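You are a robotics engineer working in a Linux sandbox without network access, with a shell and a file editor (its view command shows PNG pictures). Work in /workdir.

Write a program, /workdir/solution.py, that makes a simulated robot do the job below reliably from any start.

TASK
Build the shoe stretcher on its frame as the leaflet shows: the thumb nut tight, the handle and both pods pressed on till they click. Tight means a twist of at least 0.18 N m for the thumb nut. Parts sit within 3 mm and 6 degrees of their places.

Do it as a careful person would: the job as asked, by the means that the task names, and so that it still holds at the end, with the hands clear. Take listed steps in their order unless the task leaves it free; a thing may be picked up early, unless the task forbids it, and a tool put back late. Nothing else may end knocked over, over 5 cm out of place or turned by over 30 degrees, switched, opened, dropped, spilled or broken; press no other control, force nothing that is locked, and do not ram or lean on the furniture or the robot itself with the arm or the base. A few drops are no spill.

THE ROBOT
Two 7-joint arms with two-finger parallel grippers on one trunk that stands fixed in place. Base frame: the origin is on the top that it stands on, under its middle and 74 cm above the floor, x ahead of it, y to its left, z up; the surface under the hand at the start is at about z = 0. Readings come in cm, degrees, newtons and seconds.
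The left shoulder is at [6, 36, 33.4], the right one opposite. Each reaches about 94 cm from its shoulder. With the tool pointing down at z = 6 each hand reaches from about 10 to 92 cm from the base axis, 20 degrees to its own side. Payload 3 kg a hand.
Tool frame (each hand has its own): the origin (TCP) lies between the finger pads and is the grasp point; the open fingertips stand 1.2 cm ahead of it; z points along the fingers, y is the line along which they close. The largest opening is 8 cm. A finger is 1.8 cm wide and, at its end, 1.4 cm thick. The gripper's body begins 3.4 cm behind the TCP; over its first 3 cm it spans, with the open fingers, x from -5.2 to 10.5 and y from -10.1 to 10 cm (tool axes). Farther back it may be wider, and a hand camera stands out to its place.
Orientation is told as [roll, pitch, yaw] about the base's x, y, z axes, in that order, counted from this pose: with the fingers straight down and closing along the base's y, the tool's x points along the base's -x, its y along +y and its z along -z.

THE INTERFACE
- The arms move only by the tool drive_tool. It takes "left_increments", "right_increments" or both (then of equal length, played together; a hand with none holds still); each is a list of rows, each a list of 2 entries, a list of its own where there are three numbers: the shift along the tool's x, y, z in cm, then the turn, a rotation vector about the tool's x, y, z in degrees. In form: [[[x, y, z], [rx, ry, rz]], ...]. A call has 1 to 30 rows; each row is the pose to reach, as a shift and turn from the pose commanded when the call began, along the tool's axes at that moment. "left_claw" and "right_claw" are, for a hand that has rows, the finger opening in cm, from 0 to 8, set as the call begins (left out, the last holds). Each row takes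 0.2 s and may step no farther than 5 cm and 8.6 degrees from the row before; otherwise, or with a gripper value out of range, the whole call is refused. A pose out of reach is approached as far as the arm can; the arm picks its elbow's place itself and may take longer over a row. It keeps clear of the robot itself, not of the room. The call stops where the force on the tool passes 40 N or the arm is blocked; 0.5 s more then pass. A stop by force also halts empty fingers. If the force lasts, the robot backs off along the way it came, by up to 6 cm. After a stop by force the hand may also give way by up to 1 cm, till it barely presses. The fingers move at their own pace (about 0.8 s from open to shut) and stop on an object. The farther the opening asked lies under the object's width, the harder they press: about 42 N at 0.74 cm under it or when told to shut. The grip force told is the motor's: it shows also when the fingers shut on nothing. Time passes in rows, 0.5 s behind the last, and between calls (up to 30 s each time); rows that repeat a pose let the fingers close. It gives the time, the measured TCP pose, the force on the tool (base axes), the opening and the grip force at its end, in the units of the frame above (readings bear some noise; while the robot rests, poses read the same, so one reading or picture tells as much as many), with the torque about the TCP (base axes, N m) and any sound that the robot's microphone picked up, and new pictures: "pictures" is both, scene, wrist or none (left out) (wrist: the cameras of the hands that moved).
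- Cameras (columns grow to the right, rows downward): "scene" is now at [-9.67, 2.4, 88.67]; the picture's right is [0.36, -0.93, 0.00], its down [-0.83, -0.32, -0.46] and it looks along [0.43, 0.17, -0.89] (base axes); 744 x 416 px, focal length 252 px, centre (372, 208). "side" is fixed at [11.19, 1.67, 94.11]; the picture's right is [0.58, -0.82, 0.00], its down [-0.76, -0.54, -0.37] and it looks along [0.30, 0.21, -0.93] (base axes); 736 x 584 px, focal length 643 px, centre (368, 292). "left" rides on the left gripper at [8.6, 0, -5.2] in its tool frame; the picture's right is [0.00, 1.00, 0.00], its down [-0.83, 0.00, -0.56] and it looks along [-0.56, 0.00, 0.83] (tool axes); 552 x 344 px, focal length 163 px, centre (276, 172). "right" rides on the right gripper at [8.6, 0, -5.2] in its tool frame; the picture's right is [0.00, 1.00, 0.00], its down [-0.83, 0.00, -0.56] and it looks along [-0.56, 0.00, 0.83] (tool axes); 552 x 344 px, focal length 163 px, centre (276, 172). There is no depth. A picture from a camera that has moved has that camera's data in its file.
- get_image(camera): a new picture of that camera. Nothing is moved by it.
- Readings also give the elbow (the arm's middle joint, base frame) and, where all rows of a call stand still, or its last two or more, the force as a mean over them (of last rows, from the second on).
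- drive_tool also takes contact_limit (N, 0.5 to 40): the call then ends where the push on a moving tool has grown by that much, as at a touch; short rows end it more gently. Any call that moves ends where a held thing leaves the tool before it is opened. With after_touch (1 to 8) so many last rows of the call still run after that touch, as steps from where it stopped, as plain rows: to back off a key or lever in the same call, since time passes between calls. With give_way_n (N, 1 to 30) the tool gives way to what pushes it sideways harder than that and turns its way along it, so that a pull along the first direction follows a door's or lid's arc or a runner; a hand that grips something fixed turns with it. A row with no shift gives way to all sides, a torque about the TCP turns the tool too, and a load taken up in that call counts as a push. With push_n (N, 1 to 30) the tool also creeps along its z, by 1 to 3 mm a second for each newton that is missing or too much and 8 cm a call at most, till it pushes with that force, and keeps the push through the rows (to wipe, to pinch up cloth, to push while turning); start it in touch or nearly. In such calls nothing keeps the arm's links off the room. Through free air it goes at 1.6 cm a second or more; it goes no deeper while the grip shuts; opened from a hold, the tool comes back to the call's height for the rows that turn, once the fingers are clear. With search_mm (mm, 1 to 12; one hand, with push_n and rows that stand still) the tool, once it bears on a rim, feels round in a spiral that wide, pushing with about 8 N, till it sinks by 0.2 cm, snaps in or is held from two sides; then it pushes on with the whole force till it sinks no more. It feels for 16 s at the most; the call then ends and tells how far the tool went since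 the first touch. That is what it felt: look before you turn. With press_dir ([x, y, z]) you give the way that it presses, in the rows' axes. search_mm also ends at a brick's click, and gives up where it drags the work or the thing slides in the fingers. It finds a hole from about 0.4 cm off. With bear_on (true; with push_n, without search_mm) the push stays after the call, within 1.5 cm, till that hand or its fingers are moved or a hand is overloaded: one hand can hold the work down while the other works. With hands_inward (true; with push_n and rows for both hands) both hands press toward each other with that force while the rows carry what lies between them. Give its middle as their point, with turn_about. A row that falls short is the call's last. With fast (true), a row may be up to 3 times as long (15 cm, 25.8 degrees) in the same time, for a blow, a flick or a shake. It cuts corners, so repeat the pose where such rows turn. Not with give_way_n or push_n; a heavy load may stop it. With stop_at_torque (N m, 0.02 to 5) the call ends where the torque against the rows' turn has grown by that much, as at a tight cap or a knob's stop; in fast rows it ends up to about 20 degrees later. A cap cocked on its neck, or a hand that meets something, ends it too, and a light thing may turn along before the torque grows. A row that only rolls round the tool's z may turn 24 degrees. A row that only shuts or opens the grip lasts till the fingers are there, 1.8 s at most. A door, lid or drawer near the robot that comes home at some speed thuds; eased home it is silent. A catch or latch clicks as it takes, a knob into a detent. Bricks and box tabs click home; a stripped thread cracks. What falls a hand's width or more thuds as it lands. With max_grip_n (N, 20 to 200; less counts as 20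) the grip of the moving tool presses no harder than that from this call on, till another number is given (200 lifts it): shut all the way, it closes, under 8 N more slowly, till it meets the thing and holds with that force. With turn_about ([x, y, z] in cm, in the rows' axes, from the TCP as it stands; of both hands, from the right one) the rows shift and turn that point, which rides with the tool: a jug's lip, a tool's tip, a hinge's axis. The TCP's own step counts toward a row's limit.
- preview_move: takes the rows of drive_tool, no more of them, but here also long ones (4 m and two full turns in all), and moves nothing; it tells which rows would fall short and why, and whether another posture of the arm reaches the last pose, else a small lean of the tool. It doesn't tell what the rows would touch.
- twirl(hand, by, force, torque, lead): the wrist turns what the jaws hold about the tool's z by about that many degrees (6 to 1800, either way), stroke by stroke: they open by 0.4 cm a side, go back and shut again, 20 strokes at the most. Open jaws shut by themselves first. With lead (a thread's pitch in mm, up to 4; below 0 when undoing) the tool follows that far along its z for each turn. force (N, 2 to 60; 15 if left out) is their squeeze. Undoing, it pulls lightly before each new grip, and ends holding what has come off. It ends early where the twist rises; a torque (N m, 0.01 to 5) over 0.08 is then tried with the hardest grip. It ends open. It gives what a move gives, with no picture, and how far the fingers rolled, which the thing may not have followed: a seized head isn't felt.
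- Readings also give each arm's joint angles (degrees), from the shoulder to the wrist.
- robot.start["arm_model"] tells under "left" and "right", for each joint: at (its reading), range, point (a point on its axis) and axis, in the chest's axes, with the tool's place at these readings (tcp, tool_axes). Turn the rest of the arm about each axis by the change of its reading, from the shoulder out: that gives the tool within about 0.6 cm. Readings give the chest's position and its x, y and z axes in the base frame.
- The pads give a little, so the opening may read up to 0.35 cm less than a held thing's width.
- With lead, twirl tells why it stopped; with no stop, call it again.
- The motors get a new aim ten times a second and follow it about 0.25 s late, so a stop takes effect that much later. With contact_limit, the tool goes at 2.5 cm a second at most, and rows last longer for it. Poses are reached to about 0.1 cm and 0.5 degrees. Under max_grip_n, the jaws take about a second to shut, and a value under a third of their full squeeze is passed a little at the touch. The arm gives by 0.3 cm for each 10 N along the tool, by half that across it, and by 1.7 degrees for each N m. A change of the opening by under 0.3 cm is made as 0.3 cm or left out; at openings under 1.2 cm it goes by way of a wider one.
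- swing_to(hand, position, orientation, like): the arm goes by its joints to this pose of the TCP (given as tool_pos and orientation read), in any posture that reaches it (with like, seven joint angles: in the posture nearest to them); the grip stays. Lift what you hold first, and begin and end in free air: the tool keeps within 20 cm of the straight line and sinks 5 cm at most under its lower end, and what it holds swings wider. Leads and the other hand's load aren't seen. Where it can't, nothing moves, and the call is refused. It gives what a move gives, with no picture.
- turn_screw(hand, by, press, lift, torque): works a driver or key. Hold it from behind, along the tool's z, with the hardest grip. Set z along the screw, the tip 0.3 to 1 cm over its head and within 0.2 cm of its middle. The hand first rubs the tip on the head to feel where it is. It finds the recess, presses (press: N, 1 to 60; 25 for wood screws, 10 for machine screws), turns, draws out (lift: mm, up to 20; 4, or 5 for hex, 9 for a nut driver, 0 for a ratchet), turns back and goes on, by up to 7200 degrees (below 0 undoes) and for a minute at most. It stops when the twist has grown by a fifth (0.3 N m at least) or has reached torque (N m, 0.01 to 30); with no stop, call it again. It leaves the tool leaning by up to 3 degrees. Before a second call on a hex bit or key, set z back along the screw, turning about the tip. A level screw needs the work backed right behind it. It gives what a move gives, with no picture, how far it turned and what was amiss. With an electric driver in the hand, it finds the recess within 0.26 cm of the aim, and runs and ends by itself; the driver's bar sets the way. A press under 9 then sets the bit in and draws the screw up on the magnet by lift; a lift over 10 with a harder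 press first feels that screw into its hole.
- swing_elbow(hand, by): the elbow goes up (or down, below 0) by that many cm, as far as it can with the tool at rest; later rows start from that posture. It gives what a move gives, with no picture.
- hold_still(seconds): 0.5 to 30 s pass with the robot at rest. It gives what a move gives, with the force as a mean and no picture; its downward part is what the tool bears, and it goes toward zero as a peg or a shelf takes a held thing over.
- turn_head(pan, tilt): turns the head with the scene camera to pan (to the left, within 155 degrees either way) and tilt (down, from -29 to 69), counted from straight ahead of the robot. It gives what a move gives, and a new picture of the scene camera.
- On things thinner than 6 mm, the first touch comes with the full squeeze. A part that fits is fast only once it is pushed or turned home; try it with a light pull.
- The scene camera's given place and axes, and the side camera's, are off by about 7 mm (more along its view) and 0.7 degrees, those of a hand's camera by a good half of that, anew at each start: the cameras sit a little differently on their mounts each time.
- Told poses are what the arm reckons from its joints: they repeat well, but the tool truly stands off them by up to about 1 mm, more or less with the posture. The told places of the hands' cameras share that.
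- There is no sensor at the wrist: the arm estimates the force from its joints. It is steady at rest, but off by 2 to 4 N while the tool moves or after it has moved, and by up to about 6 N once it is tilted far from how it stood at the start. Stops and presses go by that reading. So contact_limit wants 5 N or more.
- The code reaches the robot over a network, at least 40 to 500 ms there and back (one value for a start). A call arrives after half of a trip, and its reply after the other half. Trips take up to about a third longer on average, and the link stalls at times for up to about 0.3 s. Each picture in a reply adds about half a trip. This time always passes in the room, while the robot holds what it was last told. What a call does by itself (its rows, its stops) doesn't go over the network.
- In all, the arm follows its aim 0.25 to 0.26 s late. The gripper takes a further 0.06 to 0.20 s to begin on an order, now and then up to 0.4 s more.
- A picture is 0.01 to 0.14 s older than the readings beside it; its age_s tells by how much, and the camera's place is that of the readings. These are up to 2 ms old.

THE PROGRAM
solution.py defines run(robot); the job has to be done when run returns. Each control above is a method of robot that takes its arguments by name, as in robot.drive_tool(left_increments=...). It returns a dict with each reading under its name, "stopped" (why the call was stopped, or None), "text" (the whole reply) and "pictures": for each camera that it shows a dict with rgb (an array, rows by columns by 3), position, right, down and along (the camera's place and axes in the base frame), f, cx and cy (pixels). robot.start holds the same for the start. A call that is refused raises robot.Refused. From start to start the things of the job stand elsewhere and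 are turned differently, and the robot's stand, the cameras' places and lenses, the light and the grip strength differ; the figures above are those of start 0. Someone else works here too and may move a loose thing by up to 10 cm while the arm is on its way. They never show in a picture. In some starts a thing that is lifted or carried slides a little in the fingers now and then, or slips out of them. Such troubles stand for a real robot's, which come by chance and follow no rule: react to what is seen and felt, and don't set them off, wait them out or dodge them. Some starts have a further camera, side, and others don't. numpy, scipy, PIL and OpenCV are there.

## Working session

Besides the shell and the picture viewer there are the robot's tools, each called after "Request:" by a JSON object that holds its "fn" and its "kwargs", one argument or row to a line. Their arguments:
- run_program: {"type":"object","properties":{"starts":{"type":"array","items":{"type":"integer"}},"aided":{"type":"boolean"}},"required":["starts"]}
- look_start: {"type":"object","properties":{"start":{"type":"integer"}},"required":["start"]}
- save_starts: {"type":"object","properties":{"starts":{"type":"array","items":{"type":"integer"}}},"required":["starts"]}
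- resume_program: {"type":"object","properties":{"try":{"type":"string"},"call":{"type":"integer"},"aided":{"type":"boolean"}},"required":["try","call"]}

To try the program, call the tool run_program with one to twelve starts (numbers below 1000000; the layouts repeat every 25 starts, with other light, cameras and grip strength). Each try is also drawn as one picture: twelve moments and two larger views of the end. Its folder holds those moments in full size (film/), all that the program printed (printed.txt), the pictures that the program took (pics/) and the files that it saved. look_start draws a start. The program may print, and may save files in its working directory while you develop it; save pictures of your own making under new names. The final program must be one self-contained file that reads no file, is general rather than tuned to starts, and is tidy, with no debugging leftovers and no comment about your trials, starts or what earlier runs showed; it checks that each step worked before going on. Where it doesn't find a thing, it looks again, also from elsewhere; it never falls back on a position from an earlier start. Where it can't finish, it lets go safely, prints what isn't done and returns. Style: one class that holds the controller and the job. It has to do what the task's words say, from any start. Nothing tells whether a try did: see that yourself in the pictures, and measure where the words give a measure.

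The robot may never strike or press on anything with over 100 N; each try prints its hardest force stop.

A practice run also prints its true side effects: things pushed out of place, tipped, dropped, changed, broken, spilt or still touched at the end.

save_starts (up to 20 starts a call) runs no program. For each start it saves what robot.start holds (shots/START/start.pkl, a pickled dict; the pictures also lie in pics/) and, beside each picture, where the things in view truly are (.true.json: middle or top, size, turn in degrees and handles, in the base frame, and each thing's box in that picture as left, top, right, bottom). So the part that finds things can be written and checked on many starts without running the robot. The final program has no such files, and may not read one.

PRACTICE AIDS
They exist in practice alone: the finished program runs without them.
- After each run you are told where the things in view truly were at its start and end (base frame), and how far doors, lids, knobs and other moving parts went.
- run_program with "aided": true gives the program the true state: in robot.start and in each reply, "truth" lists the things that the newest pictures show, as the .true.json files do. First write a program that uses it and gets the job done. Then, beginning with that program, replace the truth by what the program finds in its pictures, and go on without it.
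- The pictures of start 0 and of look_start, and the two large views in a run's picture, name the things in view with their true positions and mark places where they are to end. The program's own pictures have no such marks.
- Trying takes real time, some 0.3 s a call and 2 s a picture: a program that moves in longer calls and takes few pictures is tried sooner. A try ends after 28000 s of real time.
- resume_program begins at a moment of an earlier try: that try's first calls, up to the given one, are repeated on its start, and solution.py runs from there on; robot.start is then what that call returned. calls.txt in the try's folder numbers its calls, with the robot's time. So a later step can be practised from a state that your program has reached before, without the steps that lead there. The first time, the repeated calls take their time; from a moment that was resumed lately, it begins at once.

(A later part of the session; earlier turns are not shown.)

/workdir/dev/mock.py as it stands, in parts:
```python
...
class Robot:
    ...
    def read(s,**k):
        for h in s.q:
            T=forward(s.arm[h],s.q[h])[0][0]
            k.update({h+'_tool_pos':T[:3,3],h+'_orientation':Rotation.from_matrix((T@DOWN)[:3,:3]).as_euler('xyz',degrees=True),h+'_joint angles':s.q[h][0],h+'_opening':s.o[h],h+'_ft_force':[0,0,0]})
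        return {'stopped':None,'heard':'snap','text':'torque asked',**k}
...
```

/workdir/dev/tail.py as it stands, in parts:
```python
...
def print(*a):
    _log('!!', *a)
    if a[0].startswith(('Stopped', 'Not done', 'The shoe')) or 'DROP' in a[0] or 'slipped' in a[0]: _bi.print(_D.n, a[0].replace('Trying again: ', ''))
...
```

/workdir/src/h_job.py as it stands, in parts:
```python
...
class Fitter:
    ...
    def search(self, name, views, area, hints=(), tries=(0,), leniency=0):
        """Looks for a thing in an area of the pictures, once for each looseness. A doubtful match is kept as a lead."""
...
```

View /workdir/pics/nut700b.png

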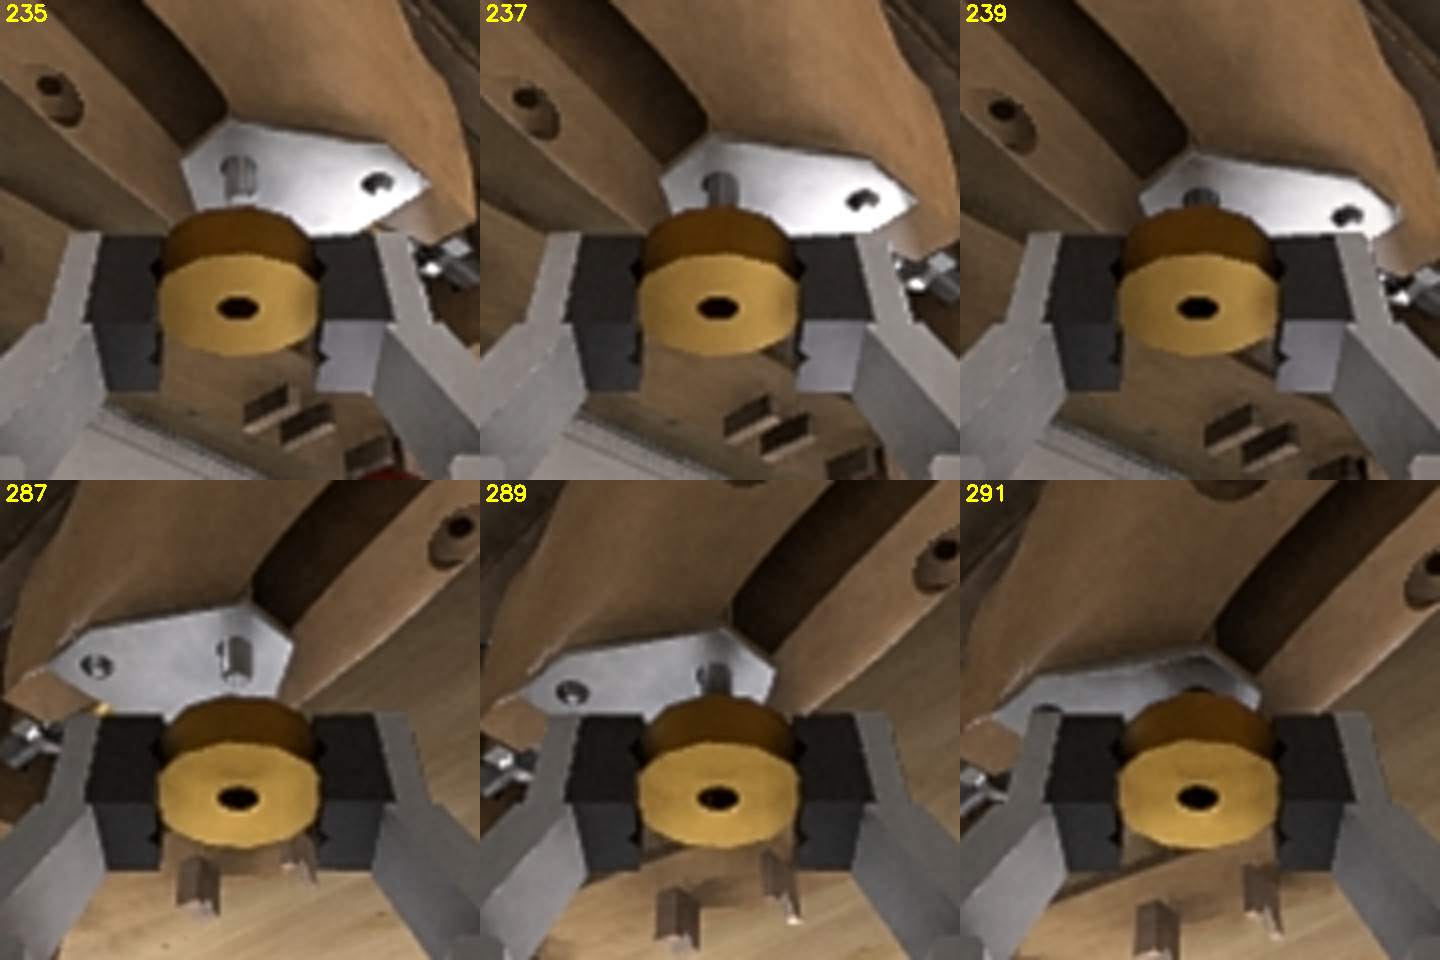

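```bash
cd /workdir; cat dev/lg.sh; cat dev/tail.py | head -70; for d in runs/04[012]_*; do f=$d/printed.txt; n=$(grep -n -m1 twirl $f | cut -d: -f1); [ -n "$n" ] && { echo "== $d"; head -n $n $f | grep -E "drive|twirl" | tail -2 | cut -c1-200; }; done | head -120
```

```text
#!/bin/bash
# lg.sh run from to : log lines in a call range
awk -v a=$2 -v b=$3 '$1>=a && $1<=b' /workdir/runs/$1/log.txt | grep -v "get_i" | sed -e 's/ drive incr=/ /; s/stopped in row/r/; s/the commanded pose is now.*//; s/, /,/g; s/  */ /g' | cut -c1-${4:-215}


# ======================= development tail (never in the final file)
import pickle as _pk, time as _tm, traceback as _tb, builtins as _bi
np.set_printoptions(precision=2, suppress=True, linewidth=220)
_TN = {'left toe half':'left half','right toe half':'right half','heel block':'heel','cone spindle':'spindle','knurled wheel':'wheel','yoke plate':'yoke','thumb nut':'nut','stretcher handle':'handle','white bunion pod':'white pod','blue bunion pod':'blue pod','stretcher frame':'frame','spindle rest':'rest','fittings board':'board'}
_D = Record(n=0, clock=0, truth={}, f=None, looks=[], me=None, texts=[])
def _log(*a):
    if _D.f is None: _D.f = open('log.txt', 'w')
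    _bi.print('%3d %5.0f' % (_D.n, _D.clock), *a, file=_D.f, flush=True)
def print(*a):
    _log('!!', *a)
    if a[0].startswith(('Stopped', 'Not done', 'The shoe')) or 'DROP' in a[0] or 'slipped' in a[0]: _bi.print(_D.n, a[0].replace('Trying again: ', ''))
def _ori(T): return ','.join('%d' % round(x) for x in Rotation.from_matrix((T @ DOWN)[:3, :3]).as_euler('xyz', degrees=True))
def _tr(name):
    t = _D.truth.get(name)
    return '' if not t else 'TRUE@%d %s' % (t[0], ' '.join(str(v) for k, v in t[1].items() if k in ('centre', 'yaw', 'tilt')))
class _Robot:
    def __init__(s, r): s.r = r; s.start = r.start; s.Refused = r.Refused
    def __getattr__(s, k):
        def f(**kw):
            _D.n += 1
            try: l = getattr(s.r, k)(**kw)
            except s.Refused as e: _log(k, 'REFUSED', str(e)[:200]); raise
            T = l.get('truth') or []
            for t in (T['things'] if isinstance(T, dict) else T):
                if t['name'] in _TN: _D.truth[_TN[t['name']]] = (_D.n, t)
            if 'left_tool_pos' in l:
                _D.clock = l['clock']
                extra = {a: str(v)[:150] for a, v in l.items() if not (a.startswith(('left_', 'right_', 'chest', 'head', 'stopped in')) or a in ('text', 'pictures', 'truth', 'clock', 'stopped', 'stops so far') or 'joints allow' in a)}
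                h = kw.get('hand') or ('right' if 'right_increments' in kw else 'left')
                o = {a: (len(v) if 'incr' in a else np.round(v, 1).tolist() if not isinstance(v, str) else v) for a, v in kw.items() if a not in ('hand', 'position', 'orientation', 'like')}
                _log('  .', h[0].upper(), k[:5], ' '.join('%s=%s' % (a.replace(h + '_', '')[:4], v) for a, v in o.items()), '>', l[h + '_tool_pos'], l[h + '_orientation'], 'F', l[h + '_ft_force'], 'o', l[h + '_opening'], 'q', ' '.join('%d' % x for x in l[h + '_joint angles']), 'STOP ' + l['stopped'][:90] if l['stopped'] else '', extra or '')
                _D.texts.append((_D.n, l['text']))
            return l
        return f
def _wrap(name, after):
    own = hasattr(Fitter, name)
    old = getattr(Fitter, name) if own else globals()[name]
    def new(*a, **k):
        t = _tm.process_time(); r = old(*a, **k); after(r, _tm.process_time() - t, *a, **k); return r
    setattr(Fitter, name, new) if own else globals().__setitem__(name, new)
def _mv(r, t, chain, name, *a): _log('PLAN', name, r and '%s c%.1f take %s %s put %s %s w%.1f n%d' % (r.arm.hand + ' ' + r.kind, r.cost, r.take[:3, 3], _ori(r.take), r.put[:3, 3], _ori(r.put), r.grip.opening, len(r.path)), '%.1fs' % t)
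_wrap('next_move', _mv); _wrap('early_move', _mv)
_wrap('sighting', lambda r, t, name, c, v, w, *a: _log('SEE', name, '%.2f' % r[0], carry(r[1], SHAPES[name].centre), 'hd %.0f up %s' % (heading(r[1]), r[1][2, :3]), len(v), _tr(name)))
_wrap('look', lambda r, t, me: _D.looks.append(dict(n=_D.n, tool=r.tool, opening=me.opening, mount=me.arm.mount, hand=me.arm.hand, world=dict(me.world), held=me.held and dict(vars(me.held)), truth={k: v[1] for k, v in _D.truth.items() if v[0] == _D.n})))
def _meas(r, t, me):
    T, seat = r; n = me.held.name; way = way_of(n, me.world); L = PARTS[n].lead; miss = carry(seat, L) - carry(T, L)
    fr = carry(seat, L) - carry(nearest_seat(n, T, me.world['frame']), L)
    _log('MEAS', n, 's%.2f' % me.held.support, 'slid', step_of(me.held.pose @ me.held.grip.tool).round(2), 'miss', miss, step_of(seat @ inv(T))[3:].round(1), 'fr', fr, 'c', carry(T, SHAPES[n].centre), _tr(n))
_wrap('measure', _meas)
_wrap('seated_seen', lambda r, t, name, seat, w, v: _log('SEAT', name, 's%.2f' % r[0], 'off', carry(r[1], PARTS[name].lead) - carry(seat, PARTS[name].lead), step_of(r[1] @ inv(seat))[3:].round(1), _tr(name)))
_run = run
def run(robot):
    try: (_main if '_main' in globals() else _run)(_Robot(robot))
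    except Exception: _log(_tb.format_exc()); _bi.print(_tb.format_exc()[-120:])
    finally:
        _log('END cpu %.0f' % _tm.process_time()); _pk.dump(_D.looks, open('looks.pkl', 'wb')); _pk.dump(_D.texts, open('texts.pkl', 'wb'))
```

```bash
cd /workdir; python - <<'E'
import glob,re
for d in sorted(glob.glob('runs/03[6-9]_*')+glob.glob('runs/04[012]_*')):
    try: L=open(d+'/log.txt').read().split('\n')
    except: continue
    idx=[i for i,l in enumerate(L) if ' twirl ' in l]
    if not idx: continue
    i=idx[0]
    dr=[l for l in L[:i] if ' drive ' in l][-1]
    ms=[l for l in L[:i] if 'MEAS nut' in l]
    pos=re.search(r'> \[([^\]]*)\]',dr).group(1)
    F=re.search(r'F \[([^\]]*)\]',dr).group(1)
    def g(m): return re.search(r'slid \[([^\]]*)\]',m).group(1).split()[2], re.search(r'miss \[([^\]]*)\]',m).group(1).split()
    tw=re.search(r'> \[([^\]]*)\].* o ([\d.]+)',L[i])
    print(d[5:],pos,'F',F.split(',')[2],'STOP' in dr, g(ms[-2])[1][2], g(ms[-1]), '->',tw.group(1).split(',')[2],tw.group(2),len(idx))
E
```

```text
036_start326 36.53, 10.65, 8.41 F  1.0 True -1.1 ('0.07', ['-0.04', '-0.03', '-0.72']) ->  8.28 3.94 4
036_start343 36.35, 5.68, 8.41 F  5.0 False -1.11 ('0.11', ['0.01', '0.01', '-0.77']) ->  7.89 3.69 4
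036_start347 36.36, 5.57, 8.32 F  0.6 False -1.11 ('0.1', ['-0.06', '0.02', '-0.64']) ->  8.08 3.88 4
037_start412 36.5, 5.57, 8.26 F  0.9 False -1.11 ('0.17', ['0.01', '-0.02', '-0.62']) ->  8.12 3.78 4
037_start413 36.46, 5.62, 8.19 F  -1.3 False -1.2 ('0.08', ['-0.09', '0.06', '-0.55']) ->  8.68 0.0 5
037_start414 36.57, 10.6, 8.26 F  -1.2 False -1.14 ('0.12', ['0.05', '-0.03', '-0.59']) ->  8.08 3.93 4
037_start415 36.48, 5.64, 8.16 F  3.3 False -1.16 ('0.03', ['0.06', '0.03', '-0.58']) ->  7.97 3.9 4
037_start416 36.54, 15.49, 8.3 F  0.9 False -1.14 ('0.05', ['0.06', '-0.09', '-0.66']) ->  8.3 3.98 4
037_start417 36.54, 5.48, 8.28 F  2.2 True -1.15 ('0.11', ['-0.01', '-0.06', '-0.63']) ->  8.09 3.75 4
037_start418 36.29, 5.59, 8.18 F  -0.8 False -1.14 ('0.02', ['0.05', '-0.01', '-0.58']) ->  7.97 3.77 4
037_start419 36.6, 5.69, 8.22 F  0.3 True -1.16 ('0.04', ['0.1', '0.07', '-0.55']) ->  7.97 3.95 4
037_start420 36.57, 25.62, 8.17 F  -0.5 False -1.14 ('0.07', ['0.05', '0.05', '-0.59']) ->  7.97 3.76 4
037_start421 36.51, 5.62, 8.21 F  2.3 True -1.12 ('0.05', ['-0.09', '-0.03', '-0.54']) ->  8.05 3.88 4
037_start423 36.62, 10.59, 8.33 F  -0.9 False -1.13 ('0.06', ['0.04', '0.08', '-0.63']) ->  8.04 3.76 4
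038_start400 36.55, 10.58, 8.29 F  -1.5 False -1.14 ('-0.01', ['-0.1', '0.05', '-0.67']) ->  8.08 3.67 4
038_start401 36.48, 10.54, 8.27 F  -2.2 True -1.11 ('0.15', ['0.01', '0.04', '-0.62']) ->  8.07 3.78 4
038_start402 36.6, 5.54, 8.38 F  -1.8 False -1.09 ('0.12', ['-0.07', '-0.05', '-0.68']) ->  7.89 3.78 4
038_start403 36.54, 5.56, 8.18 F  1.3 True -1.17 ('0.02', ['0.03', '-0.06', '-0.58']) ->  7.98 3.77 4
038_start404 36.48, 5.57, 8.14 F  -1.4 False -1.18 ('0.05', ['0.12', '-0.02', '-0.54']) ->  8.01 3.77 4
038_start405 36.46, 5.5, 8.31 F  0.5 False -1.05 ('0.05', ['-0.08', '-0.07', '-0.61']) ->  8.03 3.78 4
038_start406 36.46, 25.68, 8.2 F  3.5 False -1.19 ('0.09', ['0.01', '-0.02', '-0.64']) ->  8.21 3.77 4
038_start407 36.7, 15.73, 8.41 F  2.1 True -1.19 ('-0.03', ['0.01', '0.03', '-0.74']) ->  8.24 3.96 4
038_start408 36.53, 5.67, 8.25 F  0.1 True -1.08 ('0.14', ['0.03', '-0.07', '-0.58']) ->  8.01 3.78 4
038_start409 36.39, 5.51, 8.27 F  -0.4 False -1.08 ('0.14', ['-0.02', '-0.05', '-0.66']) ->  8.12 3.93 4
038_start410 36.51, 5.55, 8.28 F  -1.3 True -1.13 ('0.07', ['-0.03', '-0.02', '-0.57']) ->  8.02 3.88 4
038_start424 36.62, 35.49, 8.21 F  -0.2 True -1.2 ('-0.02', ['-0.04', '-0.03', '-0.68']) ->  8.18 3.77 4
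039_start403 36.54, 5.61, 8.2 F  1.9 False -1.19 ('0.02', ['0.', '-0.03', '-0.63']) ->  8.03 3.77 4
039_start409 36.53, 5.48, 8.38 F  -0.8 True -1.11 ('-0.02', ['0.05', '0.03', '-0.78']) ->  8.25 3.76 4
039_start512 36.5, 5.66, 8.42 F  -0.3 False -1.12 ('0.07', ['-0.03', '0.07', '-0.66']) ->  8.02 3.87 4
039_start513 36.45, 5.55, 8.3 F  0.7 True -1.12 ('0.16', ['-0.', '-0.09', '-0.61']) ->  8.09 3.76 4
039_start514 36.47, 10.56, 8.2 F  1.1 True -1.14 ('0.02', ['0.02', '-0.06', '-0.56']) ->  8.01 3.87 4
039_start515 36.39, 5.6, 8.25 F  0.3 True -1.09 ('0.12', ['-0.01', '0.02', '-0.59']) ->  8.08 3.78 4
039_start516 36.53, 15.68, 8.21 F  2.3 True -1.14 ('0.03', ['0.', '-0.06', '-0.59']) ->  7.93 3.78 4
039_start517 36.47, 5.59, 8.32 F  0.6 True -1.14 ('0.16', ['0.01', '-0.', '-0.58']) ->  8.18 3.86 4
039_start518 36.47, 5.72, 8.22 F  -4.8 False -1.19 ('-0.02', ['-0.02', '0.04', '-0.59']) ->  8.12 3.96 4
039_start519 36.51, 5.54, 8.17 F  2.0 False -1.19 ('0.05', ['0.03', '0.03', '-0.6']) ->  7.98 3.91 4
039_start520 36.41, 25.6, 8.25 F  3.1 False -1.17 ('0.13', ['-0.06', '0.05', '-0.56']) ->  8.08 3.77 4
040_start403 36.51, 5.57, 8.19 F  4.0 True -1.15 ('0.04', ['-0.01', '0.02', '-0.58']) ->  8.03 3.77 4
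040_start511 36.55, 5.73, 8.13 F  -2.2 False -1.12 ('-0.1', ['-0.02', '0.08', '-0.57']) ->  7.91 3.78 4
040_start513 36.45, 5.61, 8.17 F  0.7 True -1.17 ('0.04', ['0.03', '-0.04', '-0.6']) ->  7.98 3.76 4
040_start600 36.5, 10.5, 8.21 F  0.0 False -1.13 ('-0.02', ['-0.01', '-0.06', '-0.66']) ->  7.98 3.76 4
040_start601 36.46, 10.48, 8.23 F  -2.6 False -1.07 ('0.04', ['-0.05', '-0.07', '-0.54']) ->  8.04 4.0 4
040_start602 36.54, 5.62, 8.22 F  -2.8 False -1.11 ('0.14', ['-0.08', '-0.1', '-0.53']) ->  8.22 3.75 4
040_start604 36.51, 5.7, 8.32 F  -1.6 True -1.12 ('-0.01', ['0.04', '0.08', '-0.74']) ->  8.19 3.77 4
040_start605 36.45, 5.55, 8.22 F  -0.1 True -1.14 ('0.13', ['0.04', '0.02', '-0.62']) ->  7.96 3.91 4
040_start606 36.52, 25.56, 8.21 F  1.8 True -1.15 ('0.09', ['0.04', '-0.07', '-0.59']) ->  8.11 3.68 4
040_start607 36.49, 15.62, 8.3 F  0.0 False -1.15 ('0.18', ['-0.07', '0.12', '-0.54']) ->  8.02 3.77 4
040_start608 36.41, 5.61, 8.18 F  0.5 False -1.18 ('0.', ['-0.04', '0.05', '-0.59']) ->  7.98 3.94 4
040_start610 36.51, 5.79, 8.22 F  -1.3 False -1.14 ('0.16', ['-0.13', '-0.07', '-0.53']) ->  8.13 3.77 4
041_start609 36.67, 5.52, 8.44 F  4.0 False -1.1 ('0.11', ['0.02', '-0.01', '-0.73']) ->  8.4 3.78 4
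041_start611 36.45, 5.63, 8.21 F  0.0 True -1.21 ('0.08', ['0.04', '0.04', '-0.58']) ->  7.99 3.87 4
041_start612 36.48, 5.58, 8.33 F  0.3 False -1.11 ('0.06', ['-0.02', '0.03', '-0.64']) ->  8.03 3.76 4
041_start613 36.53, 5.55, 8.26 F  -0.8 True -1.11 ('0.09', ['0.', '0.08', '-0.6']) ->  8.06 3.78 4
041_start614 36.54, 10.48, 8.46 F  -0.3 True -1.16 ('0.1', ['0.05', '-0.04', '-0.72']) ->  8.21 3.77 4
041_start615 36.63, 5.58, 8.16 F  -1.1 False -1.14 ('0.03', ['0.01', '0.', '-0.59']) ->  7.93 3.68 4
041_start616 36.58, 15.6, 8.3 F  -2.3 True -1.19 ('0.17', ['0.01', '-0.05', '-0.6']) ->  8.1 3.92 4
041_start617 36.51, 5.62, 8.11 F  1.2 True -1.16 ('-0.05', ['-0.06', '0.05', '-0.59']) ->  7.84 3.88 4
041_start618 36.49, 5.61, 8.13 F  2.7 True -1.2 ('-0.', ['0.03', '0.', '-0.58']) ->  7.84 3.92 4
041_start619 36.59, 5.66, 8.23 F  1.8 True -1.18 ('0.08', ['0.', '0.02', '-0.6']) ->  7.89 3.89 4
041_start620 36.51, 25.67, 8.16 F  -2.5 True -1.17 ('0.03', ['-0.04', '0.09', '-0.55']) ->  7.92 3.77 4
041_start621 36.43, 5.55, 8.23 F  -0.5 True -1.14 ('0.1', ['-0.04', '-0.01', '-0.59']) ->  8.03 3.92 4
042_start609 36.71, 5.59, 8.35 F  -0.4 False -1.13 ('0.08', ['0.03', '-0.05', '-0.69']) ->  8.12 3.78 4
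042_start617 36.49, 5.61, 8.18 F  0.2 False -1.12 ('-0.03', ['-0.', '0.01', '-0.61']) ->  7.97 3.77 5
042_start622 36.6, 5.58, 8.19 F  -0.4 False -1.13 ('0.05', ['0.03', '-0.01', '-0.6']) ->  7.94 3.78 4
042_start623 36.48, 10.5, 8.23 F  0.3 False -1.21 ('0.09', ['-0.', '-0.08', '-0.61']) ->  7.97 3.88 4
042_start624 36.51, 35.55, 8.21 F  3.3 False -1.13 ('0.03', ['-0.', '-0.1', '-0.56']) ->  8.07 3.92 4
042_start626 36.43, 10.55, 8.19 F  -0.5 True -1.15 ('0.03', ['-0.03', '0.', '-0.59']) ->  7.96 3.94 4
042_start627 36.53, 5.65, 8.22 F  1.2 False -1.18 ('0.1', ['-0.04', '0.02', '-0.57']) ->  8.11 3.67 4
042_start628 36.48, 5.55, 8.19 F  1.6 False -1.17 ('0.06', ['-0.05', '-0.14', '-0.57']) ->  7.94 3.89 7
042_start638 36.49, 5.75, 8.16 F  -0.2 True -1.18 ('-0.', ['0.03', '0.07', '-0.57']) ->  8.03 3.76 4
042_start639 36.56, 10.49, 8.2 F  0.9 True -1.22 ('0.02', ['0.03', '-0.06', '-0.56']) ->  7.98 3.88 4
042_start640 36.45, 5.67, 8.17 F  -2.0 False -1.12 ('0.01', ['-0.02', '0.02', '-0.6']) ->  8.53 3.75 4
042_start645 36.49, 25.6, 8.22 F  0.2 False -1.14 ('-0.07', ['-0.', '0.01', '-0.65']) ->  8.07 3.96 4
```

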